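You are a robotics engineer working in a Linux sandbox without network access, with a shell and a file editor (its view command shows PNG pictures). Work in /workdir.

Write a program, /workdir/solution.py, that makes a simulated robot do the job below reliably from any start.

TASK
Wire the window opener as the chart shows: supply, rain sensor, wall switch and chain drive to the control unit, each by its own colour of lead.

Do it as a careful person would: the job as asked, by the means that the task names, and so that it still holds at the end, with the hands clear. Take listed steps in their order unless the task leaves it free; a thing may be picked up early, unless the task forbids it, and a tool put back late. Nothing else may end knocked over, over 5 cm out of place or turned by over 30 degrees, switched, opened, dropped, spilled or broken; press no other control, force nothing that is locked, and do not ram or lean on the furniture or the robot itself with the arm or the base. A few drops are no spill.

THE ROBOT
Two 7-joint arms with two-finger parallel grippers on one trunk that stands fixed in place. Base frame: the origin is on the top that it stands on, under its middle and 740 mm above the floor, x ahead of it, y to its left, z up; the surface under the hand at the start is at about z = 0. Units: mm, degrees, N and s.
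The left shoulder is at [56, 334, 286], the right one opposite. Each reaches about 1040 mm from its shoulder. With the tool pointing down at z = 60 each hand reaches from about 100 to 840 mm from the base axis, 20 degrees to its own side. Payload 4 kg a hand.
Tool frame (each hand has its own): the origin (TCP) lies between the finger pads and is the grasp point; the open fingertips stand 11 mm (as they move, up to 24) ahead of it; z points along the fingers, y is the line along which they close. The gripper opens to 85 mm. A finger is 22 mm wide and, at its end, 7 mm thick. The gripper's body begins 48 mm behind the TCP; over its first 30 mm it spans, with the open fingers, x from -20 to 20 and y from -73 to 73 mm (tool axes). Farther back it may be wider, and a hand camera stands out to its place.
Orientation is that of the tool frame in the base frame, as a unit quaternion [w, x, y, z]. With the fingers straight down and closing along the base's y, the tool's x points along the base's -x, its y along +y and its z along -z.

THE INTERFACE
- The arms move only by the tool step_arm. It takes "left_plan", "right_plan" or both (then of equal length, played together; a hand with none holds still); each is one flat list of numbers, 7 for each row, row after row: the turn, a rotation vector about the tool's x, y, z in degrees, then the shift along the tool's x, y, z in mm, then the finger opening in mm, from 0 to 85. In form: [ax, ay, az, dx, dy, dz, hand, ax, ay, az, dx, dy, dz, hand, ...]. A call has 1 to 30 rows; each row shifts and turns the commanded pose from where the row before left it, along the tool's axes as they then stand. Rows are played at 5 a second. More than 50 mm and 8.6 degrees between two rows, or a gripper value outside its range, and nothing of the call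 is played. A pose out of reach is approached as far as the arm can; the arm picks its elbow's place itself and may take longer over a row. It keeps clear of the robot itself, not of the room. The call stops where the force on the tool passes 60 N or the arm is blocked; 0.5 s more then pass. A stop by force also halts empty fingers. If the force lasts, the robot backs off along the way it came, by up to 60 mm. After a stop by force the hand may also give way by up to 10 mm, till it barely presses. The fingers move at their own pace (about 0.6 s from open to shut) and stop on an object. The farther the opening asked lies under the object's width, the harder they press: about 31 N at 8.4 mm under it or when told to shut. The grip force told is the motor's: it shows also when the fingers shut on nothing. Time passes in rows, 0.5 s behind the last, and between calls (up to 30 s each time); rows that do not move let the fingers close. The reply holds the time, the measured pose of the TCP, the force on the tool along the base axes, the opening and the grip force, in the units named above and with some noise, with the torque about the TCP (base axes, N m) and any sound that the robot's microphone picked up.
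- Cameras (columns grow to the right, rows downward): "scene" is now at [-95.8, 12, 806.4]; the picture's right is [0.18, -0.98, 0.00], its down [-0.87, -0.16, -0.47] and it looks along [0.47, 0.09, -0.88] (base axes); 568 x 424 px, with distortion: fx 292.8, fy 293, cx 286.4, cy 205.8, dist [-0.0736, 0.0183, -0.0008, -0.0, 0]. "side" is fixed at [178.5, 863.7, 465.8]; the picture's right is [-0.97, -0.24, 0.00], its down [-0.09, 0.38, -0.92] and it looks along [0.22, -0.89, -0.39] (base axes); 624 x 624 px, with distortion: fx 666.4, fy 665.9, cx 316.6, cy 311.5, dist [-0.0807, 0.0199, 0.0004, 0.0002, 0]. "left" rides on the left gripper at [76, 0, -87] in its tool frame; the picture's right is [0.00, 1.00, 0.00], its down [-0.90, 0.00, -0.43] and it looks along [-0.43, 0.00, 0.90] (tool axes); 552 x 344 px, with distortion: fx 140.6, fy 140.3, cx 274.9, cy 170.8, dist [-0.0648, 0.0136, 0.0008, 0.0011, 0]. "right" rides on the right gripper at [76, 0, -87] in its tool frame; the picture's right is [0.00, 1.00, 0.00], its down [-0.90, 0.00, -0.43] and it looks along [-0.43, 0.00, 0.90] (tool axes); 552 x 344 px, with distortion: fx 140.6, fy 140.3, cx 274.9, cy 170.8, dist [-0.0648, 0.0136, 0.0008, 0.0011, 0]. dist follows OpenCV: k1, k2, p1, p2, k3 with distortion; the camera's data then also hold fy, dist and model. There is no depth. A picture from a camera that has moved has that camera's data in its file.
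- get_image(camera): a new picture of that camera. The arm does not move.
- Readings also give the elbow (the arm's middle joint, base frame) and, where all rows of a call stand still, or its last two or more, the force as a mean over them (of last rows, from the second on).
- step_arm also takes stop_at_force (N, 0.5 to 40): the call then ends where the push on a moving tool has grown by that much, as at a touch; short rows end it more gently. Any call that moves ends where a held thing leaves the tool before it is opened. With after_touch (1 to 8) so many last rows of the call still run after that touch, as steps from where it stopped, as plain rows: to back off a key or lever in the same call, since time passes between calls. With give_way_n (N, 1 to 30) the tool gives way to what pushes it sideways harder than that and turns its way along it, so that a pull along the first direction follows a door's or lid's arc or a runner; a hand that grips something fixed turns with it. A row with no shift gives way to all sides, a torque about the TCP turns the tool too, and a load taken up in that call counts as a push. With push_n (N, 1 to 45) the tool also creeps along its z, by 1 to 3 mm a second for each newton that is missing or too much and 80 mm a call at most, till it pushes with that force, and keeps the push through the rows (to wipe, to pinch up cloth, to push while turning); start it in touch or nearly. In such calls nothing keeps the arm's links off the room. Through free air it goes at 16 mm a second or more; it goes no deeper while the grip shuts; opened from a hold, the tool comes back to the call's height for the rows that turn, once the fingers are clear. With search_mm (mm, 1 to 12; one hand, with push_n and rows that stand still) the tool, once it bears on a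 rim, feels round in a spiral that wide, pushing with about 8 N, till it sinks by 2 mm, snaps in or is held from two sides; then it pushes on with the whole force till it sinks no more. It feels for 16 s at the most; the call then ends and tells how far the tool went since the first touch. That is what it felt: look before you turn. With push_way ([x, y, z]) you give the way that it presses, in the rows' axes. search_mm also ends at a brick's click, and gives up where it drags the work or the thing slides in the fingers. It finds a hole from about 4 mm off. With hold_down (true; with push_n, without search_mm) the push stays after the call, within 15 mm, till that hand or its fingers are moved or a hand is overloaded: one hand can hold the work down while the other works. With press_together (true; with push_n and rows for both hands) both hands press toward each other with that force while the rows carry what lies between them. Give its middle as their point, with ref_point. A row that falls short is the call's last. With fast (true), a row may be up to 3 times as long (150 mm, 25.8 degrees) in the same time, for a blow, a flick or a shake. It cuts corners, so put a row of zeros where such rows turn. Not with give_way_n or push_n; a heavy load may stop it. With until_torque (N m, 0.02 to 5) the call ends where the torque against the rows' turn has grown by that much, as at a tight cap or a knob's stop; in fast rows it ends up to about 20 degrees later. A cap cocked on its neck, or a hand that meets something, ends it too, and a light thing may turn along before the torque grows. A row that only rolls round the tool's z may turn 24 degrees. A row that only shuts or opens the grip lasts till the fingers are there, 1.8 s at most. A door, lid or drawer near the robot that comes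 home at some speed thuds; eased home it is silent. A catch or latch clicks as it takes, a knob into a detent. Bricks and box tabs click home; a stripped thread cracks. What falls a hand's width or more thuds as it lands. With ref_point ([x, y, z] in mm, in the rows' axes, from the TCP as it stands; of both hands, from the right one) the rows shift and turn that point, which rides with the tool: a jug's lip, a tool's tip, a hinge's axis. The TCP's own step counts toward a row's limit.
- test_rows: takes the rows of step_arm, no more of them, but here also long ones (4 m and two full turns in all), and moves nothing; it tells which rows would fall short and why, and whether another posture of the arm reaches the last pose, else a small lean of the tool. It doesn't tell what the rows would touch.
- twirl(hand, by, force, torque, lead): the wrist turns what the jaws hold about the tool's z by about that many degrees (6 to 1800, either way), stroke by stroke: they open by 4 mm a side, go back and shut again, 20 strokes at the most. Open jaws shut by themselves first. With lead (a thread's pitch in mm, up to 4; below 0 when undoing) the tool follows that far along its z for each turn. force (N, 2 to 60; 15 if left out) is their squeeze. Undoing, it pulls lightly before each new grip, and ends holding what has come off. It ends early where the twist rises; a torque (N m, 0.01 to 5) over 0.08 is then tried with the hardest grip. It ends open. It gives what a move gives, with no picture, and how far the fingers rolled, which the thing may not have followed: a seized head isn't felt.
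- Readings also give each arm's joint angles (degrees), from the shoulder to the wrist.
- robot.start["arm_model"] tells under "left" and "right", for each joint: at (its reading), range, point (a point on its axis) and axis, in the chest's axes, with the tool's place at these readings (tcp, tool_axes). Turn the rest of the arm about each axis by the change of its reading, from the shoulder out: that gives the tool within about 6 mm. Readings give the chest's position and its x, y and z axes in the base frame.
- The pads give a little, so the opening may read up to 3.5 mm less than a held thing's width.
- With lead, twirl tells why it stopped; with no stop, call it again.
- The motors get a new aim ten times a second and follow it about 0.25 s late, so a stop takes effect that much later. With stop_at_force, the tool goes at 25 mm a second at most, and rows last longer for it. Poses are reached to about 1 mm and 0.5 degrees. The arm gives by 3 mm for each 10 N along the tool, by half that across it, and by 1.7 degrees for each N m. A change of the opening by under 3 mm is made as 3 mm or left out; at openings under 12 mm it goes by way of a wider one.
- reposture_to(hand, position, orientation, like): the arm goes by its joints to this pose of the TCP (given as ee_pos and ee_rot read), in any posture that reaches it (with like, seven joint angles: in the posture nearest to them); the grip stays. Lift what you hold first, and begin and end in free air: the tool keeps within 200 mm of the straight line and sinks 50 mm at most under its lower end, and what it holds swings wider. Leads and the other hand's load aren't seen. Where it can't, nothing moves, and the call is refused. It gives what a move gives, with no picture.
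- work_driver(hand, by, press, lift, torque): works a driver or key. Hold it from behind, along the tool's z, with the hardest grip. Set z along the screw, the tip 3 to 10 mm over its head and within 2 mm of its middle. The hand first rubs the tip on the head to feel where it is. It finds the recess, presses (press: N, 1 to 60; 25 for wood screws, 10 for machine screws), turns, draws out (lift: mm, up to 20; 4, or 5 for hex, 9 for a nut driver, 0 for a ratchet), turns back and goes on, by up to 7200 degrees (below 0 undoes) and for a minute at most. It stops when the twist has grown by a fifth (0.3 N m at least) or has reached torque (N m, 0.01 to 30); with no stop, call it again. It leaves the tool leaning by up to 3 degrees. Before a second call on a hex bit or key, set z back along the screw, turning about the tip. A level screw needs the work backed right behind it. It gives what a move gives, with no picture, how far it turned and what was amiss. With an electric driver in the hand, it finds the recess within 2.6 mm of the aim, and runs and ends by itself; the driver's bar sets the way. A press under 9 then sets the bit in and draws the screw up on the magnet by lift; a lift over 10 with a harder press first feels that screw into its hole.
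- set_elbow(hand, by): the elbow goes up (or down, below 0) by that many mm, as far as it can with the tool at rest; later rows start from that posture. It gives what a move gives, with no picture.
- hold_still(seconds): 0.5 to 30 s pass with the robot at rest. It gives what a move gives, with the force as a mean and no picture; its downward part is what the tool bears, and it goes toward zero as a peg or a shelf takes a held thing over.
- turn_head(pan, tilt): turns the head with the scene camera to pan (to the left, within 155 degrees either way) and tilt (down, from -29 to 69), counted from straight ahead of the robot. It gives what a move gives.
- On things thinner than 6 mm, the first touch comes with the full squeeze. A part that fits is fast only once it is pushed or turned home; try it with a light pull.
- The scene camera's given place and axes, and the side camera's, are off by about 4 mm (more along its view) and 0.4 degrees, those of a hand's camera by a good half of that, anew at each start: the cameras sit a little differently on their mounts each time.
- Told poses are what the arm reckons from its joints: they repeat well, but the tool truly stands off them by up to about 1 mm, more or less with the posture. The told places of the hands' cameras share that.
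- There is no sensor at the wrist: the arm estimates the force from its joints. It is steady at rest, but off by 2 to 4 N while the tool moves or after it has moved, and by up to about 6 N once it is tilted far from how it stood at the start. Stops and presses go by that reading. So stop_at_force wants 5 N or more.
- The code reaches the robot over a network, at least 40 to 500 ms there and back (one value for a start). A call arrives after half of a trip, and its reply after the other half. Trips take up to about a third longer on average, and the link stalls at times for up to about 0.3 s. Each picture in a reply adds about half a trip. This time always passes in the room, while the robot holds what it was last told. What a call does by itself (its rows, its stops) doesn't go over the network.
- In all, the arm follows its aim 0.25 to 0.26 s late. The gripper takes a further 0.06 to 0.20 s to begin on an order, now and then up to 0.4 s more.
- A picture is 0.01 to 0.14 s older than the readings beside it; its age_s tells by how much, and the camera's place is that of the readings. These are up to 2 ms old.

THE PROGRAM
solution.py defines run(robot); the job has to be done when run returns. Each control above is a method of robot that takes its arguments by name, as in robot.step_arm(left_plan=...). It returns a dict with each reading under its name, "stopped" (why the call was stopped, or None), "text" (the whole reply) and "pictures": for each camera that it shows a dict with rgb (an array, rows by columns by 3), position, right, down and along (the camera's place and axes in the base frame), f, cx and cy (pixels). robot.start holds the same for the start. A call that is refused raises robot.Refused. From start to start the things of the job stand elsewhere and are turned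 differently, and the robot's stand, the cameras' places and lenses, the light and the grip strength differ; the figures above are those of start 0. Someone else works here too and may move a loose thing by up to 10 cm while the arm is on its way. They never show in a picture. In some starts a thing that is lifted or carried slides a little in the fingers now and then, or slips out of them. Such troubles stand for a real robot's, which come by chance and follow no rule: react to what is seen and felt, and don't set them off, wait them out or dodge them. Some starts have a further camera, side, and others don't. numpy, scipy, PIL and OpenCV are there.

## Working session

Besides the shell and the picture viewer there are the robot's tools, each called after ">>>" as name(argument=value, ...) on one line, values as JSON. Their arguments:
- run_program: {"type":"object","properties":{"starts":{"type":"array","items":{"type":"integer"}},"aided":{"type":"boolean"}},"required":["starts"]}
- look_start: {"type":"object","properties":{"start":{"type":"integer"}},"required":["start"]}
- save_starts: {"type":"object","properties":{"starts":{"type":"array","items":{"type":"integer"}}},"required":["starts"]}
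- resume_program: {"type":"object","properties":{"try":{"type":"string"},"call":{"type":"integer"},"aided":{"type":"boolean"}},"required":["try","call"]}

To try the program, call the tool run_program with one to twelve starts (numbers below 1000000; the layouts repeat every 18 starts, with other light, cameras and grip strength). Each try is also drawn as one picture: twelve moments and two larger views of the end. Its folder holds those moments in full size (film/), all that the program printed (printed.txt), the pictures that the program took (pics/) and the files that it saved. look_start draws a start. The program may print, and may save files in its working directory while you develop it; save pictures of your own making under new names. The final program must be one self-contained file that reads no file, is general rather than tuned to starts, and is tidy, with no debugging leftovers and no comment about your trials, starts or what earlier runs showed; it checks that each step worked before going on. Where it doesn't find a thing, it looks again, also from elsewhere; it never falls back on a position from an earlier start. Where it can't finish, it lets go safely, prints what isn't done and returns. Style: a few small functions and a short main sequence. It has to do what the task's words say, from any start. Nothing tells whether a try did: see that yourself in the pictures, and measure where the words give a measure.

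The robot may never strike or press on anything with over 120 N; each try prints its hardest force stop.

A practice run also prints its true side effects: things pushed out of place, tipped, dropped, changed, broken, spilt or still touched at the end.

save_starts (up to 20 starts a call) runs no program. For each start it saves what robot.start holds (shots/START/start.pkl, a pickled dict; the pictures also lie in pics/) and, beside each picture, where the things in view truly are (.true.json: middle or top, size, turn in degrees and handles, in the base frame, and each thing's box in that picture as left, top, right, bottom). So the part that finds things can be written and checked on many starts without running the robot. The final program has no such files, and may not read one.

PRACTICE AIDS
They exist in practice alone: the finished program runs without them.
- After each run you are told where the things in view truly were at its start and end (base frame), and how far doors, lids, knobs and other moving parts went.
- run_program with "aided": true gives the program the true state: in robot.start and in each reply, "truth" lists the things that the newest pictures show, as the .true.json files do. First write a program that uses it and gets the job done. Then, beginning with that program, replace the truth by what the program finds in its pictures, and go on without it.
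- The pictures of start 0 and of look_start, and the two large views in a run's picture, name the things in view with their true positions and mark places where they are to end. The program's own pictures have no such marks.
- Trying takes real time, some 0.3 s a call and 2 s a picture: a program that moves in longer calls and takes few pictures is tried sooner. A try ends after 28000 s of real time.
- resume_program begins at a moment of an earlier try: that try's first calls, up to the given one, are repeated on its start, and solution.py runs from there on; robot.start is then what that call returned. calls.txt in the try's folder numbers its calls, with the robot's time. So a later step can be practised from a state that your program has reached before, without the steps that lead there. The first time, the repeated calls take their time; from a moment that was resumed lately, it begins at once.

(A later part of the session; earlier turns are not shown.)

```bash
cd /workdir/dev; cat main.py
```

```text
"""Wires the window opener: each device to the control unit, by the lead that the chart gives it.

Lengths are in mm, angles in degrees. A place is (x, y, yaw) on the table. A pose is
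(x, y, z, yaw, roll, tilt) of a hand: at zero angles its fingers point down and its camera is ahead.
"""
from collections import Counter, namedtuple
from itertools import product

import cv2
import numpy as np
from scipy.optimize import least_squares
from scipy.spatial.transform import Rotation

# The devices are screwed down in one row. Its frame has the origin under the middle of the control
# unit's socket face, x into that face and y to the left. A box is its low and its high corner.
DEVICES = [((0, 245, 0), (105, 325, 73)),       # supply
           ((0, 140, 0), (76, 200, 72)),        # rain sensor
           ((0, -96, 0), (120, 96, 92)),        # control unit
           ((0, -198, 0), (66, -132, 74)),      # wall switch
           ((0, -418, 0), (42, -236, 69))]      # chain drive
CHAIN = ((0, -395, 0), (42, -350, 115))
CHART = ((150, -210, 0), (300, 210, 410))
MAST = ((-70, -55, 0), (75, 55, 250))           # in the base frame
PLUG = ((-14, -7.5, -7.5), (14, 7.5, 7.5))      # its body; the pin points along x

Socket = namedtuple('Socket', 'name colour y pin')
SOCKETS = [Socket('supply', 'red', 285, 10), Socket('POWER', 'red', 72, 10),
           Socket('rain sensor', 'blue', 170, 14), Socket('RAIN', 'blue', 24, 14),
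           Socket('wall switch', 'yellow', -165, 14), Socket('SWITCH', 'yellow', -24, 14),
           Socket('chain drive', 'black', -270, 10), Socket('MOTOR', 'black', -72, 10)]
SOCKET_Z, LYING_Z, TRAVEL_Z = 38, 7.5, 135
FINGERTIP, WRIST = 24, 310                      # ahead of and behind the TCP
GIVE = .5                                       # mm that the arm yields for each newton of a push

# A hold on a plug: how far ahead of its middle, the hand's angles to it, the fingers' opening
# beforehand, and how far ahead of the TCP the plug's axis lies.
Grip = namedtuple('Grip', 'along flip roll tilt opening depth')
Plug = namedtuple('Plug', 'place match')


class Setback(Exception):
    """A step that didn't work and can be tried anew."""


# ---------------------------------------------------------------- geometry

def grid(*axes):
    return np.stack(np.meshgrid(*axes, indexing='ij'), -1).reshape(-1, len(axes)).astype(float)


def filling(box, counts=(2, 2, 2), inset=0):
    return grid(*[np.linspace(low + inset, high - inset, n) for low, high, n in zip(*box, counts)])


def wrap(angle):
    return (angle + 180) % 360 - 180


def placed(places, points):
    """Takes points from the frame of a place, or of many places, to the base frame."""
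    x, y, yaw = np.moveaxis(np.asarray(places, float)[..., None], -2, 0)
    u, v, z = np.reshape(points, (-1, 3)).T
    c, s = np.cos(np.radians(yaw)), np.sin(np.radians(yaw))
    return np.stack([x + c * u - s * v, y + s * u + c * v, z + 0 * x], -1)


def within(place, points):
    """Takes points from the base frame to the frame of a place."""
    return placed((0, 0, -place[2]), np.subtract(points, (place[0], place[1], 0)))


def place_from(frame, place):
    return np.r_[placed(frame, (place[0], place[1], 0))[0, :2], place[2] + frame[2]]


def place_within(frame, place):
    return np.r_[within(frame, (place[0], place[1], 0))[0, :2], wrap(place[2] - frame[2])]


def axes(pose):
    return Rotation.from_euler('ZXY', (pose[3], pose[4], -pose[5]), degrees=True).as_matrix() * (1, -1, -1)


def at_height(pose, z):
    return np.r_[pose[:2], z, pose[3:]]


def outline(pose, opening):
    """Points on the outside of the gripper."""
    h = opening / 2
    tiers = [(11, h + 7, FINGERTIP), (11, h + 8, -10), (20, h + 14, -18), (14, h + 33, -22),
             (14, h / 2 + 52, -43), (20, 30, -48), (14, 70, -65), (40, 40, -80)]
    corners = np.linspace(tiers[:-1], tiers[1:], 4).reshape(-1, 1, 3)
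    return pose[:3] + (corners * grid([-1, 0, 1], np.linspace(-1, 1, 9), [1])).reshape(-1, 3) @ axes(pose).T


def holding(grip, place, z):
    """The hand's pose when the plug that it holds is at this place and height."""
    pose = np.r_[placed(place, (grip.along, 0, z))[0], place[2] + grip.flip, grip.roll, grip.tilt]
    pose[:3] -= grip.depth * axes(pose)[:, 2]
    return pose


def low_grip(along, flip, roll, tilt, opening):
    """The grip on a lying plug that has the fingertips just clear of the table."""
    x, y, z = np.abs(axes((0, 0, 0, 0, roll, tilt))[2])
    tips = 1 + 11 * x + (opening / 2 + 7) * y
    return Grip(along, flip, roll, tilt, opening, FINGERTIP + (tips - LYING_Z) / z)


def ranked_grips():
    """Grips with their costs; those far back hold the lead by its cable."""
    grips = [low_grip(*choice) for choice in product(
        (-4, -8, 0, 8, 16, -16, -26, -38, -50), (0, 180), (0, 8, -8, 16, -16, 20, -20, 24, -24, 28, -28),
        (12, 22, 32, 0, -12, -22, -32), (24, 21))]
    return [(abs(g.along + 4) / 4 + g.flip / 60 + abs(g.roll) / 2.5 + abs(g.tilt - (-12 if g.flip else 12)) / 6
             + (24 - g.opening) / 2 + max(g.depth - 24, 0) + 8 * (g.along < -30), g)
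            for g in grips if g.depth + abs(g.roll) / 8 < (30 if g.along > -20 else 25)]


def apart(place, points):
    return np.linalg.norm(np.reshape(points, (-1, 2)) - place[:2], axis=1)


def route(socket):
    """Where the cable hangs from a socket once its lead is wired, in the row's frame."""
    middle = np.mean([s.y for s in SOCKETS if s.colour == socket.colour])
    t = np.linspace(0, 1, 30)
    return np.c_[230 * (t ** 2.4 - 1), middle + (socket.y - middle) * t]


# ---------------------------------------------------------------- seeing

def ramp(value, low, high):
    return np.clip((value - low) / (high - low), 0, 1).astype(np.float32)


class View:
    """A picture and its camera; mount corrects the camera's place and axes."""

    def __init__(self, picture, mount=np.zeros(6)):
        self.picture, self.mount = picture, mount
        self.rgb = np.asarray(picture['rgb'], np.float32)

    def project(self, points):
        p = self.picture
        local = (points - p['position']) @ np.stack([p['right'], p['down'], p['along']], 1) - self.mount[:3]
        local = local @ Rotation.from_rotvec(self.mount[3:], degrees=True).as_matrix()
        x, y = np.moveaxis(np.clip(local[..., :2] / np.maximum(local[..., 2:], 1), -4, 4), -1, 0)
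        k1, k2, p1, p2, k3 = p['dist']
        r = x * x + y * y
        gain = 1 + r * (k1 + r * (k2 + r * k3))
        return np.stack([p['cx'] + p['f'] * (x * gain + 2 * p1 * x * y + p2 * (r + 2 * x * x)),
                         p['cy'] + p['fy'] * (y * gain + 2 * p2 * x * y + p1 * (r + 2 * y * y))], -1)

    def sample(self, image, points):
        return cv2.remap(image, self.project(points).astype(np.float32), None, cv2.INTER_LINEAR)

    def blank(self, image, points):
        """Clears the part of an image that a convex thing covers."""
        points = points[(points - self.picture['position']) @ self.picture['along'] > 10]
        if len(points):
            hull = cv2.convexHull(np.rint(self.project(points)).astype(np.int32))
            cv2.fillConvexPoly(image, hull, 0)
            cv2.polylines(image, [hull], True, 0, 2)

    def colours(self, table):
        """Red, green, blue and brightness, relative to the table's at the given points."""
        seen = self.sample(self.rgb, table[None])[0]
        seen = seen[seen.sum(1) >= np.median(seen.sum(1)[seen.sum(1) > 0])]
        relative = self.rgb / np.median(seen, 0)
        return *np.moveaxis(relative, -1, 0), relative.max(-1) + .02


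def score(view, parts, places):
    """How well a model matches at each place. Its parts are (image, points, weight)."""
    return np.concatenate([
        sum(weight * view.sample(image, placed(some, points)).mean(1) for image, points, weight in parts)
        for some in np.array_split(places, 1 + len(places) // 10000)])


def refine(view, parts, place, step):
    for scale in (1, 1, .5, .25, .12):
        places = place + grid(*[range(-2, 3)] * 3) * step * scale
        scores = score(view, parts, places)
        place = places[scores.argmax()]
    return place, scores.max()


def find_row(view):
    """The place of the row of devices, told by their colours and edges, or None."""
    r, g, b, bright = view.colours(grid(range(150, 500, 10), range(-250, 250, 10), [0]))
    dark = 1 - ramp(bright, .3, .6)
    blue = ramp((np.maximum(g, b) - r) / bright, .25, .5) * (1 - dark)
    table = (1 - ramp(np.abs(b - r) / bright, .06, .18)) * (1 - dark)
    grey = (1 - table) * (1 - dark) * (1 - blue)
    supply, sensor, *others = [filling(box, (3, 3, 2), 4) for box in DEVICES]
    parts = [(dark, supply, 1), (blue, sensor, 1), (grey, np.vstack(others), 1),
             (table, grid([-12, -60], range(-400, 330, 45), [0]), 1)]
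    places = grid(range(250, 800, 25), range(-350, 350, 25), range(-120, 121, 8))
    fits = [refine(view, parts, place, (8, 8, 2)) for place in places[np.argsort(-score(view, parts, places))[:8]]]
    row, quality = max(fits, key=lambda fit: fit[1])
    slopes = np.gradient(cv2.GaussianBlur(np.log(view.rgb + 20), (0, 0), 1), axis=(0, 1))
    rims = np.vstack([filling(((x0, y0, top), (x1, y1, top)), counts)
                      for (x0, y0, _), (x1, y1, top) in DEVICES for counts in ((2, 14, 1), (10, 2, 1))])
    parts.append((np.sqrt(np.hypot(*slopes).mean(-1)), rims, 20))
    return refine(view, parts, row, (4, 4, .8))[0] if quality > 2.8 else None


def dark_dots(view):
    """The pixels of small dark spots that have a brighter ring all round."""
    grey = cv2.GaussianBlur(np.log(view.rgb.mean(-1) + 20), (0, 0), .8)
    ring = cv2.circle(np.zeros((11, 11), np.uint8), (5, 5), 5, 1)
    depth = cv2.erode(grey, ring) - grey
    alone = depth > .6 * (cv2.dilate(grey, ring) - grey)
    dots = []
    for y, x in np.argwhere(alone & (depth > .07) & (depth == cv2.dilate(depth, np.ones((5, 5))))):
        patch = cv2.getRectSubPix(grey, (7, 7), (float(x), float(y)))
        m = cv2.moments(np.maximum(grey[y, x] + .6 * depth[y, x] - patch, 0))
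        dots.append((x - 3 + m['m10'] / m['m00'], y - 3 + m['m01'] / m['m00']))
    return np.array(dots or [(0, 0)])


def fit_sockets(views, row):
    """Fits the row's place and a hand camera's mount to the holes; also counts the holes that fit."""
    holes = [(0, socket.y, SOCKET_Z) for socket in SOCKETS]
    dots = [dark_dots(view) for view in views]

    def misses(place, mount):
        out = []
        for view, seen in zip(views, dots):
            view.mount = mount
            pixels = view.project(placed(place, holes))
            out.append(pixels - seen[np.linalg.norm(pixels[..., None, :] - seen, axis=-1).argmin(-1)])
        return np.concatenate(out, -2)

    places = row + grid(range(-24, 25, 3), range(-24, 25, 3), [-1, 0, 1])
    fit = np.r_[places[np.exp(-(misses(places, np.zeros(6)) ** 2).sum(-1) / 60).sum(-1).argmax()], np.zeros(6)]
    for gate in (12, 3, 1.2):
        near = np.linalg.norm(misses(fit[:3], fit[3:]), axis=-1) < gate
        fit = least_squares(lambda x: np.r_[misses(x[:3], x[3:])[near].ravel(), .1 * x[3:6], x[6:]],
                            fit, loss='soft_l1', f_scale=.5).x
    return fit[:3], fit[3:], near.sum()


def lead_maps(view, row, hidden):
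    """For each colour of lead, an image of how much of each pixel it covers."""
    table = placed(row, grid(range(-320, 0, 4), range(-400, 400, 4), [0]))
    work = np.vstack([table, placed(row, grid([-22, -14], range(-290, 310, 3), [SOCKET_Z]))])
    r, g, b, bright = view.colours(table)
    ground = np.minimum(cv2.morphologyEx(bright, cv2.MORPH_CLOSE, np.ones((31, 31))), 1)
    tints = {'red': r - np.maximum(g, b), 'blue': b - np.maximum(r, g), 'yellow': np.minimum(r, g) - b}
    tints['black'] = (ground - bright) * (1 - ramp(np.maximum.reduce(list(tints.values())) / ground, .05, .2))
    maps = {}
    for colour, tint in tints.items():
        tint = cv2.GaussianBlur(tint / np.maximum(ground, .4), (0, 0), .6)
        if colour == 'black':
            maps[colour] = ramp(tint, .3, .72)
        else:
            maps[colour] = ramp(tint / max(view.sample(tint, work[None]).max(), .3), .2, .75)
        for points in hidden:
            view.blank(maps[colour], points)
    crossing = maps['red'] + maps['blue'] + maps['yellow']
    return {colour: np.maximum(image, np.minimum(cv2.morphologyEx(image, cv2.MORPH_CLOSE, np.ones((7, 7))), 2 * (crossing - image)))
            for colour, image in maps.items()}


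def find_plugs(view, image, row, middle=(-190, 0), span=(190, 440)):
    """Up to two plugs that lie in a part of the row's frame, from an image of their colour."""
    image = image.copy()
    spots = grid(*[np.arange(m - s, m + s, 4) for m, s in zip(middle, span)], [0])
    spots = placed(row, spots[spots[:, 0] < -8])
    body, tail = filling(PLUG, (6, 4, 3), 1.5) + (0, 0, LYING_Z), grid(range(-30, -14, 3), [0], [LYING_Z])
    beside = np.vstack([grid([-10, -3, 4, 11], [-12, 12], [LYING_Z]), grid([-21, -28], [-9, 9], [LYING_Z])])
    parts = [(image, body, 1), (image, tail, .4), (image, grid([18, 22], [-6, 0, 6], [LYING_Z]), -.5), (image, beside, -.5)]
    found = []
    for _ in range(2):
        spots = spots[view.sample(image, spots[:, None] + grid([-4, 4], [-4, 4], [LYING_Z])).mean(1) > .3]
        if not len(spots):
            break
        places = (spots[:, None] + grid([0], [0], range(0, 360, 20))).reshape(-1, 3)
        place, match = max((refine(view, parts, place, (1.5, 1.5, 5)) for place in places[np.argsort(-score(view, parts, places))[:5]]),
                           key=lambda fit: fit[1])
        if match > .6 and within(row, (*place[:2], 0))[0, 0] < -6:
            found.append(Plug(place_within(row, place), match))
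        view.blank(image, placed(place, np.vstack([body, tail])))
    return found


def looks_empty(view, row, socket):
    """Whether a socket has no plug of its colour standing out from it."""
    parts = [(lead_maps(view, row, [])[socket.colour], grid(range(-44, -14, 4), [socket.y], [SOCKET_Z]), 1)]
    return score(view, parts, np.array([place_from(row, (0, y, 0)) for y in range(-8, 9, 2)])).max() < .25


# ---------------------------------------------------------------- moving

class Arm:
    """One arm: its latest readings, its moves and its own measure of where the row is."""

    def __init__(self, robot, name):
        self.robot, self.name = robot, name
        self.shoulder = np.add(robot.start['arm_model'][name]['point'][1], robot.start['chest position'])
        self.row, self.mount, self.home, self.snapped = None, np.zeros(6), None, False
        self.read(robot.start)
        self.opening = min(85, self.gap)

    def read(self, reply):
        w, x, y, z = reply[self.name + '_ee_rot']
        turn = Rotation.from_matrix(Rotation.from_quat((x, y, z, w)).as_matrix() * (1, -1, -1))
        self.pose = np.r_[reply[self.name + '_ee_pos'], turn.as_euler('ZXY', degrees=True) * (1, 1, -1)]
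< truncated lines 313-417 >
...iew."""
        for arm in self.hands:
            outward = np.sign(arm.shoulder[1])
            homes = [np.r_[placed((*arm.shoulder[:2], yaw), (380, 0, 430))[0], yaw, 0, 0] for yaw in (22 * outward, -22 * outward)]
            arm.home = next((home for home in homes if within(self.row, home[:3])[0, 0] < CHART[0][0]), homes[0])
            arm.opening = 30
            arm.shift((0, 0, max(0, 380 - arm.pose[2])))
            arm.shift(arm.home[:3] - arm.pose[:3])
            if arm in self.arms:
                arm.reposture()
        x, y, _ = placed(self.row, (-120, 0, 0))[0]
        self.robot.turn_head(pan=float(np.degrees(np.arctan2(y, x + 100))), tilt=60)
        row = find_row(self.look())
        self.row = self.row if row is None else row

    def survey(self, arm):
        """Measures the row with a hand's camera, from opposite sides so that its mount's error shows."""
        views = []
        for x, z in ((-105, 70), (-125, 55)):
            for turn, y in product((80, -80), (140, 0, -140)):
                pose = np.r_[placed(self.row, (x, np.sign(turn) * y - 20, z))[0], self.row[2] + turn, 0, 15]
                if arm.reaches(pose):
                    if arm.pose[2] > TRAVEL_Z:
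                        arm.move(at_height(pose, TRAVEL_Z))
                    views.append(arm.look_from(pose))
            row, mount, holes = fit_sockets(views, self.row) if views else (None, None, 0)
            if holes >= 10:
                arm.row, arm.mount = row, mount
                break
        arm.park()
        return arm.row is not None

    def boxes(self):
        plugs = [((-42, s.y - 7.5, SOCKET_Z - 7.5), (0, s.y + 7.5, SOCKET_Z + 7.5)) for s in self.seated]
        return DEVICES + [CHAIN] + plugs

    def maps(self, view, row):
        hidden = [placed(row, filling(box, inset=-3)) for box in self.boxes()] + [filling(MAST)]
        return lead_maps(view, row, hidden + [outline(arm.pose, arm.opening) for arm in self.hands])

    def fits(self, arm, pose, opening):
        """Whether the arm reaches a pose and can come down to it with room round the gripper."""
        if not arm.reaches(pose):
            return False
        points = outline(pose, opening)
        for boxes, local in ((self.boxes() + [CHART], within(arm.row, points)), ([MAST], points)):
            low, high = np.moveaxis(boxes, 1, 0)[:, :, None]
            if np.all((local < high + 2) & (local > (low - 2) * (1, 1, 0) - (0, 0, 99)), -1).any():
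                return False
        return True

    def on_table(self, arm, grip, place):
        return holding(grip, place_from(arm.row, place), LYING_Z)

    def at_socket(self, arm, grip, socket, short=0):
        """The hand's pose with the held plug's body so far short of the socket's face."""
        return holding(grip, place_from(arm.row, (PLUG[0][0] - short, socket.y, 0)), SOCKET_Z)

    def socket_grip(self, arm, grip, socket):
        """The grip, rolled about the pin so that it can push the plug home, or None."""
        if -8 <= grip.along <= 0 and abs(grip.roll) <= 8:
            for rolled in (grip._replace(roll=roll) for roll in (0, 12, -12, 24, -24)):
                if (self.fits(arm, self.at_socket(arm, rolled, socket), 26)
                        and arm.reaches(self.at_socket(arm, rolled, socket, 40))):
                    return rolled

    def plan(self, arms, place, socket, clutter=lambda along, opening: 0):
        """The arm and the grip for a lying plug, if possible one that goes straight on to the socket."""
        stretch = {arm: .004 * arm.reach(self.at_socket(arm, PLAIN_GRIP, socket))[0] for arm in arms}
        hindrance = {(along, opening): clutter(along, opening) + 8 * sum(apart(placed(place, (along, 0, 0))[0], self.snags) < 9)
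                     for along, opening in {(grip.along, grip.opening) for _, grip in self.grips}}
        options = [(cost + stretch[arm] + hindrance[grip.along, grip.opening], arm, grip)
                   for arm, (cost, grip) in product(arms, self.grips)]
        fallback = None
        for cost, arm, grip in sorted(options, key=lambda option: option[0]):
            if fallback and cost > fallback[0] + 7:
                break
            if self.fits(arm, self.on_table(arm, grip, place), grip.opening):
                if self.socket_grip(arm, grip, socket):
                    return arm, grip
                fallback = fallback or (cost, arm, grip)
        if not fallback:
            self.snags.append(place[:2])
            raise Setback('no hand can get at the plug')
        return fallback[1:]

    def free_spot(self, arm, grip, origin, near, socket):
        """The pose that lays the held plug down close by, where it stays easy to take to its socket."""
        things = sum(self.maps(self.view, self.row).values())
        around = grid(range(-24, 25, 4), range(-28, 29, 4), [4])
        cables = [point for s in SOCKETS[:SOCKETS.index(socket)] for point in route(s)]
        others = [plug.place[:2] for plugs in self.plugs.values() for plug in plugs if apart(plug.place, origin[:2]) > 12]

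        def cost(spot):
            crowding = self.view.sample(things, placed(place_from(self.row, spot), around)[None]).mean()
            return (np.linalg.norm((spot - near) * (1, 1, .7)) + .2 * abs(spot[1] - socket.y)
                    + 1500 * crowding + 10 * (60 - apart(spot, cables).min(initial=60))
                    + 8 * (58 - apart(spot, others).min(initial=58)))

        spots = [np.array([x, y, near[2] * turn]) for x, y, turn in product(
            (-100, -130, -160, -200, -250), near[1] + np.arange(-240, 241, 20), (1, .6, .3, 0))]
        for spot, roll in product(sorted(spots, key=cost), (0, grip.roll)):
            pose = self.on_table(arm, grip._replace(roll=roll), spot)
            if self.fits(arm, pose, 40) and any(self.fits(other, self.on_table(other, PLAIN_GRIP, spot), 50)
                                                and self.socket_grip(other, PLAIN_GRIP, socket) for other in self.arms):
                self.laid[socket] = spot
                return pose
        return self.on_table(arm, grip, (min(near[0], -110), near[1], near[2]))

    def scan(self, colour):
        """Looks for plugs with the hands' cameras."""
        plugs = []
        for arm in self.arms:
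            for x, y in product((-90, -270), (-280, 0, 280)):
                pose = np.r_[placed(arm.row, (x - 60, y, 170))[0], arm.row[2], 0, 12]
                if arm.reaches(pose):
                    view = arm.look_from(pose)
                    plugs += find_plugs(view, self.maps(view, arm.row)[colour], arm.row, (x, y), (110, 160))
            arm.park()
        return plugs

    def inspect(self, arm, grip, place, colour):
        """Looks at a plug from above; returns its place and a measure of what lies where the fingers go."""
        for _ in range(3):
            over = holding(grip._replace(along=0, roll=0), place_from(arm.row, place), LYING_Z)
            view = arm.look_from(np.r_[placed(over[[0, 1, 3]], (-30, 0, TRAVEL_Z))[0], over[3:]])
            maps = self.maps(view, arm.row)
            plugs = find_plugs(view, maps[colour], arm.row, place, (130, 130))
            if not plugs:
                break
            expected, place = place, min((plug.place for plug in plugs), key=lambda found: apart(found, place[:2]))
            if apart(place, expected[:2]) < 25:
                things, frame = sum(maps.values()), place_from(arm.row, place)
                view.blank(things, placed(frame, filling(PLUG, inset=-2) + (0, 0, LYING_Z)))

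                def clutter(along, opening):
                    sides = opening / 2 + np.arange(0, 10, 1.5)
                    seen = view.sample(things, placed(frame, grid(np.arange(-13, 13.5, 2) + along, np.r_[sides, -sides], [6]))[None])
                    return 14 * ramp(np.percentile(seen, 97), .2, .5) + 20 * seen.mean()

                return place, clutter
        self.snags.append(place[:2])
        raise Setback('the plug is not where it was seen')

    def pick(self, arm, grip, place, covered):
        """Takes a lying plug and lifts it, drawing it back first if its nose is covered; returns the grip as it turned out."""
        pose = self.on_table(arm, grip, place)
        self.snags.append(placed(place, (grip.along, 0, 0))[0, :2])
        arm.opening = grip.opening
        arm.settle(at_height(pose, TRAVEL_Z - 15))
        arm.settle(at_height(pose, pose[2] + 40), 15)
        if not arm.move(pose, 2, stop_at_force=8):
            arm.shift((0, 0, 1.5))
        if arm.pose[2] - pose[2] > 6:
            raise Setback('the fingers came down on something')
        arm.fingers(0)
        drawn = self.on_table(arm, grip._replace(along=grip.along - 35), place)
        grip = grip._replace(depth=(LYING_Z - arm.pose[2]) / axes(arm.pose)[2, 2])
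        if covered and self.fits(arm, drawn, 20):
            arm.move(at_height(drawn, arm.pose[2] + 6), 5, stop_at_force=10)
        if arm.gap < 1.5 or not arm.shift((0, 0, 55), 8, stop_at_force=12) or arm.gap < 1.5:
            raise Setback('the plug did not come up with the hand')
        self.snags.pop()
        return grip

    def lay(self, arm, pose):
        if arm.move(at_height(pose, pose[2] + 40), 12, stop_at_force=12):
            arm.move(pose, 3, stop_at_force=8)
        else:
            arm.move(at_height(arm.pose, pose[2]), 3, stop_at_force=8)

    def press(self, arm, home, ahead, rest):
        """Pushes on, keeping the hand square against the load, till the plug snaps home or will go no farther."""
        for _ in range(14):
            load = (rest - arm.force) @ ahead
            if arm.snapped or load > 46 or (arm.pose - home)[:3] @ ahead > 4:
                break
            arm.move(np.r_[arm.pose[:3] + 4 * ahead, home[3:]], 1)
        arm.move(np.r_[arm.pose[:3] - GIVE * max(load, 0) * ahead, arm.pose[3:]], 3)

    def insert(self, arm, grip, socket):
        """Carries the held plug to its socket and pushes it in till it snaps home."""
        ready, home = self.at_socket(arm, grip, socket, socket.pin + 5), self.at_socket(arm, grip, socket)
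        before = self.at_socket(arm, grip, socket, socket.pin + 25)
        if not (arm.move(at_height(before, before[2] + 25), 12, stop_at_force=15) and arm.move(before, 10) and 13 < arm.gap < 17):
            raise Setback('the plug slipped or its lead caught')
        arm.settle(ready, 10)
        ahead, rest, arm.snapped = placed((0, 0, arm.row[2]), (1, 0, 0))[0], arm.force, False
        arm.shift((socket.pin + 8) * ahead, 1, stop_at_force=12)
        if not arm.snapped and (home - arm.pose)[:3] @ ahead > socket.pin / 2 + 3:
            arm.play([[0] * 6 + [0]] * 5, push_n=14, search_mm=6, push_way=(ahead @ axes(arm.pose)).tolist())
        if not arm.snapped and (home - arm.pose)[:3] @ ahead < socket.pin - 1:
            self.press(arm, home, ahead, rest)
            if not arm.snapped and (home - arm.pose)[:3] @ ahead < 3:
                # The plug has slid in the fingers: they take it anew behind its shoulder.
                grip = grip._replace(along=-25)
                arm.fingers(22)
                arm.settle(self.at_socket(arm, grip, socket, 8), 5)
                arm.fingers(0)
                self.press(arm, self.at_socket(arm, grip, socket), ahead, arm.force)
        if not arm.snapped:
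            arm.shift(-(socket.pin + 20) * ahead, 3)
            raise Setback('the plug did not snap in')
        self.seated.add(socket)

    def handle(self, seen, socket, aside=False):
        """Takes a plug to its socket or, if that can't be done from where it lies, to a better spot."""
        arm, grip = self.plan(self.arms, seen, socket)
        try:
            place, clutter = self.inspect(arm, grip, seen, socket.colour)
            _, grip = self.plan([arm], place, socket, clutter)
            grip = self.pick(arm, grip, place, covered=grip.along <= 0 and clutter(14, 21) > 7)
            rolled = self.socket_grip(arm, grip, socket)
            if aside or not rolled or not 13 < arm.gap < 17:
                return self.lay(arm, self.free_spot(arm, grip, seen, place, socket))
            try:
                self.insert(arm, rolled, socket)
            except Setback:
                if arm.gap > 1.5:
                    self.lay(arm, self.free_spot(arm, rolled, seen, np.array([-110, socket.y, 0]), socket))
                raise
        finally:
            if arm.opening == 0:
                arm.fingers(24)
            arm.park()

    def advance(self, socket):
        """One step toward filling a socket: first the later leads' plugs go out of its cable's way."""
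        for later in SOCKETS[SOCKETS.index(socket) // 2 * 2 + 2::2]:
            for place, match in self.plugs[later.colour]:
                if match > .85 and place[0] > -135 and apart(place, route(socket)).min() < 40 and self.moved[socket, later] < 3:
                    self.moved[socket, later] += 1
                    return self.handle(place, later, aside=True)

        def doubt(plug):
            return sum(apart(plug.place, self.snags) < 30) // 2

        plugs, wanted = self.plugs[socket.colour], self.laid.get(socket)
        if all(doubt(plug) for plug in plugs):
            plugs = plugs + self.scan(socket.colour)
        if not plugs:
            raise Setback('no loose plug was found')
        self.handle(min(plugs, key=lambda plug: (doubt(plug), plug.match < .8, -plug.place[0] if wanted is None
                                                 else apart(plug.place, wanted[:2]))).place, socket)

    def open_sockets(self):
        """Takes stock. A socket is open again if it looks empty and a plug too many lies about."""
        view = self.look()
        self.plugs = {colour: find_plugs(view, image, self.row) for colour, image in self.maps(view, self.row).items()}
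        for socket in list(self.seated):
            count = sum(plug.match > .9 for plug in self.plugs[socket.colour]) + sum(s.colour == socket.colour for s in self.seated)
            if count > 2 and looks_empty(view, self.row, socket):
                self.seated.remove(socket)
        return [socket for socket in SOCKETS if socket not in self.seated]


PLAIN_GRIP = low_grip(-4, 0, 0, 12, 24)


def wire(bench):
    tries = Counter()
    while todo := [socket for socket in bench.open_sockets() if tries[socket] < 12]:
        tries[todo[0]] += 1
        try:
            bench.advance(todo[0])
        except Setback as setback:
            print(f'{todo[0].name}: {setback}')


def run(robot):
    bench = Bench(robot)
    try:
        bench.locate_row()
        bench.clear_view()
        bench.arms = [arm for arm in bench.arms if bench.survey(arm)]
        wire(bench)
    except (Setback, robot.Refused) as trouble:
        print(f'stopped: {trouble}')
    for socket in SOCKETS:
        if socket not in bench.seated:
            print(f'not done: the {socket.colour} lead is not plugged into {socket.name}')
```

```bash
cd /workdir/dev; cat hook.py; cat build.sh; cat sm.py; cat t9.py; ls /workdir /workdir/dev
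```

```text
# ======== practice-only logging
import traceback as _tb
np.set_printoptions(precision=1, suppress=True, linewidth=220)
_st = {'n': 0, 'truth': [], 'bench': None}
_print = print
def _say(s):
    with open('log.txt', 'a') as f: f.write(s + '\n')
def print(s): _say(s); _print(s)
def _fmt(v):
    if isinstance(v, Arm): return v.name
    if isinstance(v, Socket): return v.name
    if isinstance(v, Plug): return '%s q%.2f' % v
    if isinstance(v, Grip): return 'G(%g,%g,r%g,t%g,o%g,d%.1f)' % v
    if isinstance(v, (tuple, list)): return '(' + ','.join(_fmt(x) for x in v) + ')'
    if isinstance(v, dict): return '{' + ','.join(k + ':' + _fmt(x) for k, x in v.items()) + '}'
    if isinstance(v, np.ndarray): return str(v) if v.size < 10 else '.'
    if isinstance(v, (int, float, str, np.number, np.bool_)) or v is None: return str(v)
    return '.'
def _trace(owner, name):
    f = getattr(owner, name) if owner else globals()[name]
    def g(*a, **k):
        out = f(*a, **k)
        if name == 'inspect': _say('# clutter ' + ' '.join(f'{al}:{out[1](al, 24):.0f}/{out[1](al, 21):.0f}' for al in (16, 8, 0, -4, -8, -16, -26, -38, -50)))
        if name == 'pick' and k.get('covered'): _say('# covered')
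        _say(' '.join(f'# {name} {_fmt(a[1:] if owner else a)} -> {_fmt(out)}'.split()).replace('[ ', '['))
        return out
    setattr(owner, name, g) if owner else globals().__setitem__(name, g)
for _n in ('plan', 'free_spot', 'inspect', 'pick', 'open_sockets', 'insert', 'scan', 'press'):
    if hasattr(Bench, _n): _trace(Bench, _n)
for _n in ('find_row', 'fit_sockets', 'find_plugs'):
    if _n in globals(): _trace(None, _n)
class _Proxy:
    def __init__(s, r): s._r = r; s.start = r.start; s.Refused = r.Refused
    def __getattr__(s, name):
        f = getattr(s._r, name)
        def g(**k):
            r = f(**k); _st['n'] += 1
            h = k.get('hand') or next((x[:-5] for x in k if x.endswith('_plan')), None)
            line = f"  {_st['n']} t{r.get('t', 0):.0f} {name[:5]}"
            if h:
                w, x, y, z = r[h + '_ee_rot']
                e = Rotation.from_matrix(Rotation.from_quat((x, y, z, w)).as_matrix() * (1, -1, -1)).as_euler('ZXY', degrees=True) * (1, 1, -1)
                line += f" {h[0]} n{len(k.get(h + '_plan', [])) // 7} {np.r_[r[h + '_ee_pos'], e]} F{np.array(r[h + '_ft_force']).round().astype(int)} g{r[h + '_finger_gap']}"
                if name != 'step_arm' or r[h + '_ee_pos'][2] > 400: line += f" j{np.array(r[h + '_joint angles']).round().astype(int)}"
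                P = [t['centre'] for t in r.get('truth', []) if 'plug' in t['name']]
                if P and r[h + '_finger_gap'] < 22:
                    L = (np.array(P) - r[h + '_ee_pos']) @ Rotation.from_quat((x, y, z, w)).as_matrix()
                    line += ' in' + str(L[np.linalg.norm(L - (0, 0, 20), axis=1).argmin()])
                line += ' ' + ','.join(f'{a}' for a in k if not a.endswith('_plan') and a not in ('hand', 'position', 'orientation', 'like'))
                ex = [l for l in r['text'].split('\n') if not l.startswith(('left_', 'right_', 'chest', 'head', 't:', 'left joints', 'right joints'))]
                if ex: line += ' ' + ' / '.join(l.split('; the commanded')[0].replace('the force on the tool changed by as much as was asked', 'force').replace(' hand)', ')') for l in ex)
            else:
                line += ' ' + str(k.get('camera', ''))
                if 'truth' in r and k.get('camera') == 'scene': line += ' ' + ' '.join(t['name'][:3] + str([round(c) for c in t['centre']]) for t in r['truth'] if 'plug' in t['name'])
            _say(' '.join(line.split()).replace('[ ', '['))
            return r
        return g
_run = run
def run(robot):
    try: _run(_Proxy(robot))
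    except Exception: print(_tb.format_exc())
#!/bin/bash
cd /workdir/dev; cat main.py hook.py > ../solution.py; python3 -c "
import sys; sys.path.insert(0,'/workdir'); import solution"
import sys,re,glob,os
import numpy as np
def arr(s): return np.array([float(x) for x in s.split()])
for pat in sys.argv[1:]:
  for d in sorted(glob.glob('/workdir/runs/'+pat)):
    print('==',os.path.basename(d))
    L=open(d+'/log.txt' if os.path.exists(d+'/log.txt') else d+'/printed.txt').read().split('\n')
    cur=None
    def flush():
        global cur
        if cur:
            ins=cur['in']; s=f"{cur['n']:>4} {cur['plan']}"
            if ins:
                A=np.array([i for i,g in ins if g>2]).reshape(-1,3)
                if len(A): s+=f" in{A[0].round().astype(int)} mv{np.abs(A-A[0]).max():.0f}"
                s+=f" g{ins[0][1]:.1f}/{ins[-1][1]:.1f} F{cur['F']}"
            print(s,' '.join(cur['ev']))
        cur=None
    n=0
    for l in L:
        m=re.match(r'(\d+) t',l)
        if m: n=m[1]
        if l.startswith('# open_s'): flush(); cur={'n':n,'plan':'','in':[],'ev':[],'F':0}
        elif l.startswith('# fit_s'): print('   ',l.split('->')[1])
        if not cur: continue
        if l.startswith('# plan'):
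            m=re.search(r'(\[[^\]]*\]),([a-zA-Z ]+),.*-> \((\w)\w+,(?:\[[^\]]*\],)?G\(([^)]*),d',l)
            if m: cur['plan']=f"{m[2][:6]:6} {m[3]} {arr(m[1][1:-1]).round().astype(int)} {m[4]}"
        elif l.startswith('# free'): cur['ev'].append('lay')
        elif l.startswith('# covered'): cur['ev'].append('drawn')
        elif l.startswith('# press'): cur['ev'].append('press')
        elif l.startswith('# scan'): cur['ev'].append('SCAN')
        elif l.startswith('# held'): cur['ev'].append('held'+l.split('->')[1])
        elif l and not l.startswith('#') and not re.match(r'\d+ t',l): cur['ev'].append('<'+l[:150]+'>')
        m=re.search(r' g([\d.]+)(?: in\[([^\]]*)\])?',l)
        if m and float(m[1])<20:
            cur['in'].append((arr(m[2]) if m[2] else np.zeros(3),float(m[1])))
            cur['F']=max(cur['F'],int(np.linalg.norm(arr(re.search(r'F\[([^\]]*)\]',l)[1]))))
        if 'search_mm' in l: cur['ev'].append('search')
        if 'heard' in l: cur['ev'].append(re.search(r'heard: (\w+)',l)[1])
        if 'stopped' in l and 'force' not in l.split('stopped')[1] and 'search_mm' not in l: cur['ev'].append('!'+l.split('stopped')[1][:70])
    flush()
import sys,time; sys.path.insert(0,'/workdir/tmp'); sys.path.insert(0,'/workdir/dev')
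from lib import *
import main as M
np.set_printoptions(precision=0,suppress=True,linewidth=200)
class R:
    class Refused(Exception): pass
print(len(M.ranked_grips()))
for i in range(18):
    r=R(); r.start=load(i); b=M.Bench(r); b.locate_row(); b.view=M.View(r.start['pictures']['scene'])
    for a in b.arms: a.row=b.row
    T=[t for t in json.load(open(f'/workdir/shots/{i}/pics/000_scene.true.json'))['things'] if 'plug' in t['name']]
    P={c:M.find_plugs(b.view,im,b.row) for c,im in b.maps(b.view,b.row).items()}
    out=[]; b.plugs=P
    t0=time.time()
    for k in range(0,8,2):
        ps=sorted(P[M.SOCKETS[k].colour],key=lambda p:-p.place[0])
        for p,s in zip(ps,M.SOCKETS[k:k+2]):
            way=[e.name for e in M.SOCKETS[:k] if p.place[0]>-140 and M.apart(p.place,M.route(e)).min()<40]
            try:
                a,g=b.plan(b.arms,p.place,s); d=b.socket_grip(a,g,s)
                if way or not d:
                    sp=M.place_within(b.row,b.free_spot(a,g,p.place,p.place,s)[[0,1,3]])
                    out.append(f"{s.name[:6]}{p.place} {way} {a.name[0]}{g[:5]}d{g.depth:.0f} ->{sp}")
            except M.Setback as e: out.append(f"{s.name} {p.place} {e}")
    print(i,f'{time.time()-t0:.1f}s',' | '.join(' '.join(o.split()) for o in out))
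/workdir:
dev
pics
runs
shots
solution.py
start0
tmp

/workdir/dev:
build.sh
ds.py
hook.py
hv.py
main.py
main_v1.py
main_v2.py
p1.py
p2.py
p3.py
rows.pkl
sm.py
sv.py
t1.py
t10.py
t11.py
t12.py
t13.py
t14.py
t2.py
t3.py
t4.py
t5.py
t6.py
t7.py
t8.py
t9.py
```

```bash
cd /workdir/dev; sed -n 305,425p main.py
```

```text
        self.read(robot.start)
        self.opening = min(85, self.gap)

    def read(self, reply):
        w, x, y, z = reply[self.name + '_ee_rot']
        turn = Rotation.from_matrix(Rotation.from_quat((x, y, z, w)).as_matrix() * (1, -1, -1))
        self.pose = np.r_[reply[self.name + '_ee_pos'], turn.as_euler('ZXY', degrees=True) * (1, 1, -1)]
        self.force, self.gap = np.array(reply[self.name + '_ft_force']), reply[self.name + '_finger_gap']
        self.joints = np.array(reply[self.name + '_joint angles'])
        self.snapped |= 'snap' in reply['text']
        return not reply['stopped']

    def play(self, rows, **options):
        """Plays rows; tells whether they ran to their end."""
        return all(self.read(self.robot.step_arm(**{self.name + '_plan': np.ravel(rows[i:i + 30]).tolist()}, **options))
                   for i in range(0, len(rows), 30))

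    def reach(self, pose):
        """The wrist's distance from the shoulder and its bearing from there."""
        line = pose[:3] - WRIST * axes(pose)[:, 2] - self.shoulder
        return np.linalg.norm(line), np.degrees(np.arctan2(line[1], line[0]))

    def reaches(self, pose):
        distance, bearing = self.reach(pose)
        return 272 < distance < 705 and abs(wrap(pose[3] - bearing)) < 150

    def unwound(self, pose):
        """The same pose, with the yaw counted so that the wrist's roll stays within its range."""
        bearing = self.reach(pose)[1]
        return np.r_[pose[:3], bearing + wrap(pose[3] - bearing), pose[4:]]

    def rows(self, start, end, step):
        count = 1 + int(max(np.linalg.norm((end - start)[:3]) / step, np.linalg.norm((end - start)[3:]) / 7))
        poses = np.linspace(start, end, count + 1)
        return [[*Rotation.from_matrix(axes(a).T @ axes(b)).as_rotvec(degrees=True), *(b - a)[:3] @ axes(a), self.opening]
                for a, b in zip(poses, poses[1:])]

    def shift(self, by, step=40, **options):
        return self.play(self.rows(self.pose, self.pose + np.r_[by, 0, 0, 0], step), **options)

    def move(self, pose, step=40, **options):
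        return self.play(self.rows(self.unwound(self.pose), self.unwound(pose), step), **options)

    def pause(self):
        self.play([[0] * 6 + [self.opening]])

    def settle(self, pose, step=40):
        """Moves to a pose and trims the hand onto it."""
        for _ in range(3):
            self.move(pose, step)
            self.pause()
            error = np.abs(np.r_[pose[:3] - self.pose[:3], wrap(pose[3:] - self.pose[3:])]).max()
            if error < .8:
                return
        if error > 2.5:
            raise Setback('the hand did not get to its pose')

    def fingers(self, opening):
        self.opening = opening
        self.play([[0] * 6 + [opening]] * 2)

    def rise(self):
        if self.pose[2] < TRAVEL_Z - 5:
            self.shift((0, 0, TRAVEL_Z - self.pose[2]), 20)

    def park(self):
        """Goes to its home above and beside the work, with the elbow up and the wrist mid-range."""
        self.rise()
        self.move(self.home)
        if abs(self.joints[2]) > 45 or self.joints[1] < -20 or abs(self.joints[6]) > 60:
            self.reposture()

    def reposture(self):
        x, y, z, w = Rotation.from_matrix(axes(self.home)).as_quat()
        try:
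            self.read(self.robot.reposture_to(hand=self.name, position=self.home[:3].tolist(), orientation=[w, x, y, z],
                                              like=[-np.sign(self.shoulder[1]) * self.home[3], 12, 0, 75, 0, 95, 0]))
        except self.robot.Refused:
            self.move(self.home)

    def look_from(self, pose):
        self.move(pose)
        self.pause()
        return View(self.robot.get_image(camera=self.name)['pictures'][self.name], self.mount)


# ---------------------------------------------------------------- the job

class Bench:
    """The row of devices, the arms that can work at it and the sockets that have their plugs."""

    def __init__(self, robot):
        self.robot, self.row, self.view, self.plugs, self.laid = robot, None, None, {}, {}
        self.hands = self.arms = [Arm(robot, 'left'), Arm(robot, 'right')]
        self.grips, self.seated, self.snags, self.moved = ranked_grips(), set(), [], Counter()

    def look(self):
        self.view = View(self.robot.get_image(camera='scene')['pictures']['scene'])
        return self.view

    def locate_row(self):
        self.row = find_row(View(self.robot.start['pictures']['scene']))
        for pan, tilt in product((0, 25, -25), (58, 45)):
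            if self.row is None:
                self.robot.turn_head(pan=pan, tilt=tilt)
                self.row = find_row(self.look())
        if self.row is None:
            raise Setback('the devices were not found')
        self.arms = [arm for arm in self.hands if within(self.row, arm.shoulder)[0, 0] < 0]

    def clear_view(self):
        """Takes both hands home, turns the head to the work and finds the row in that view."""
        for arm in self.hands:
            outward = np.sign(arm.shoulder[1])
            homes = [np.r_[placed((*arm.shoulder[:2], yaw), (380, 0, 430))[0], yaw, 0, 0] for yaw in (22 * outward, -22 * outward)]
            arm.home = next((home for home in homes if within(self.row, home[:3])[0, 0] < CHART[0][0]), homes[0])
            arm.opening = 30
            arm.shift((0, 0, max(0, 380 - arm.pose[2])))
            arm.shift(arm.home[:3] - arm.pose[:3])
            if arm in self.arms:
                arm.reposture()
```

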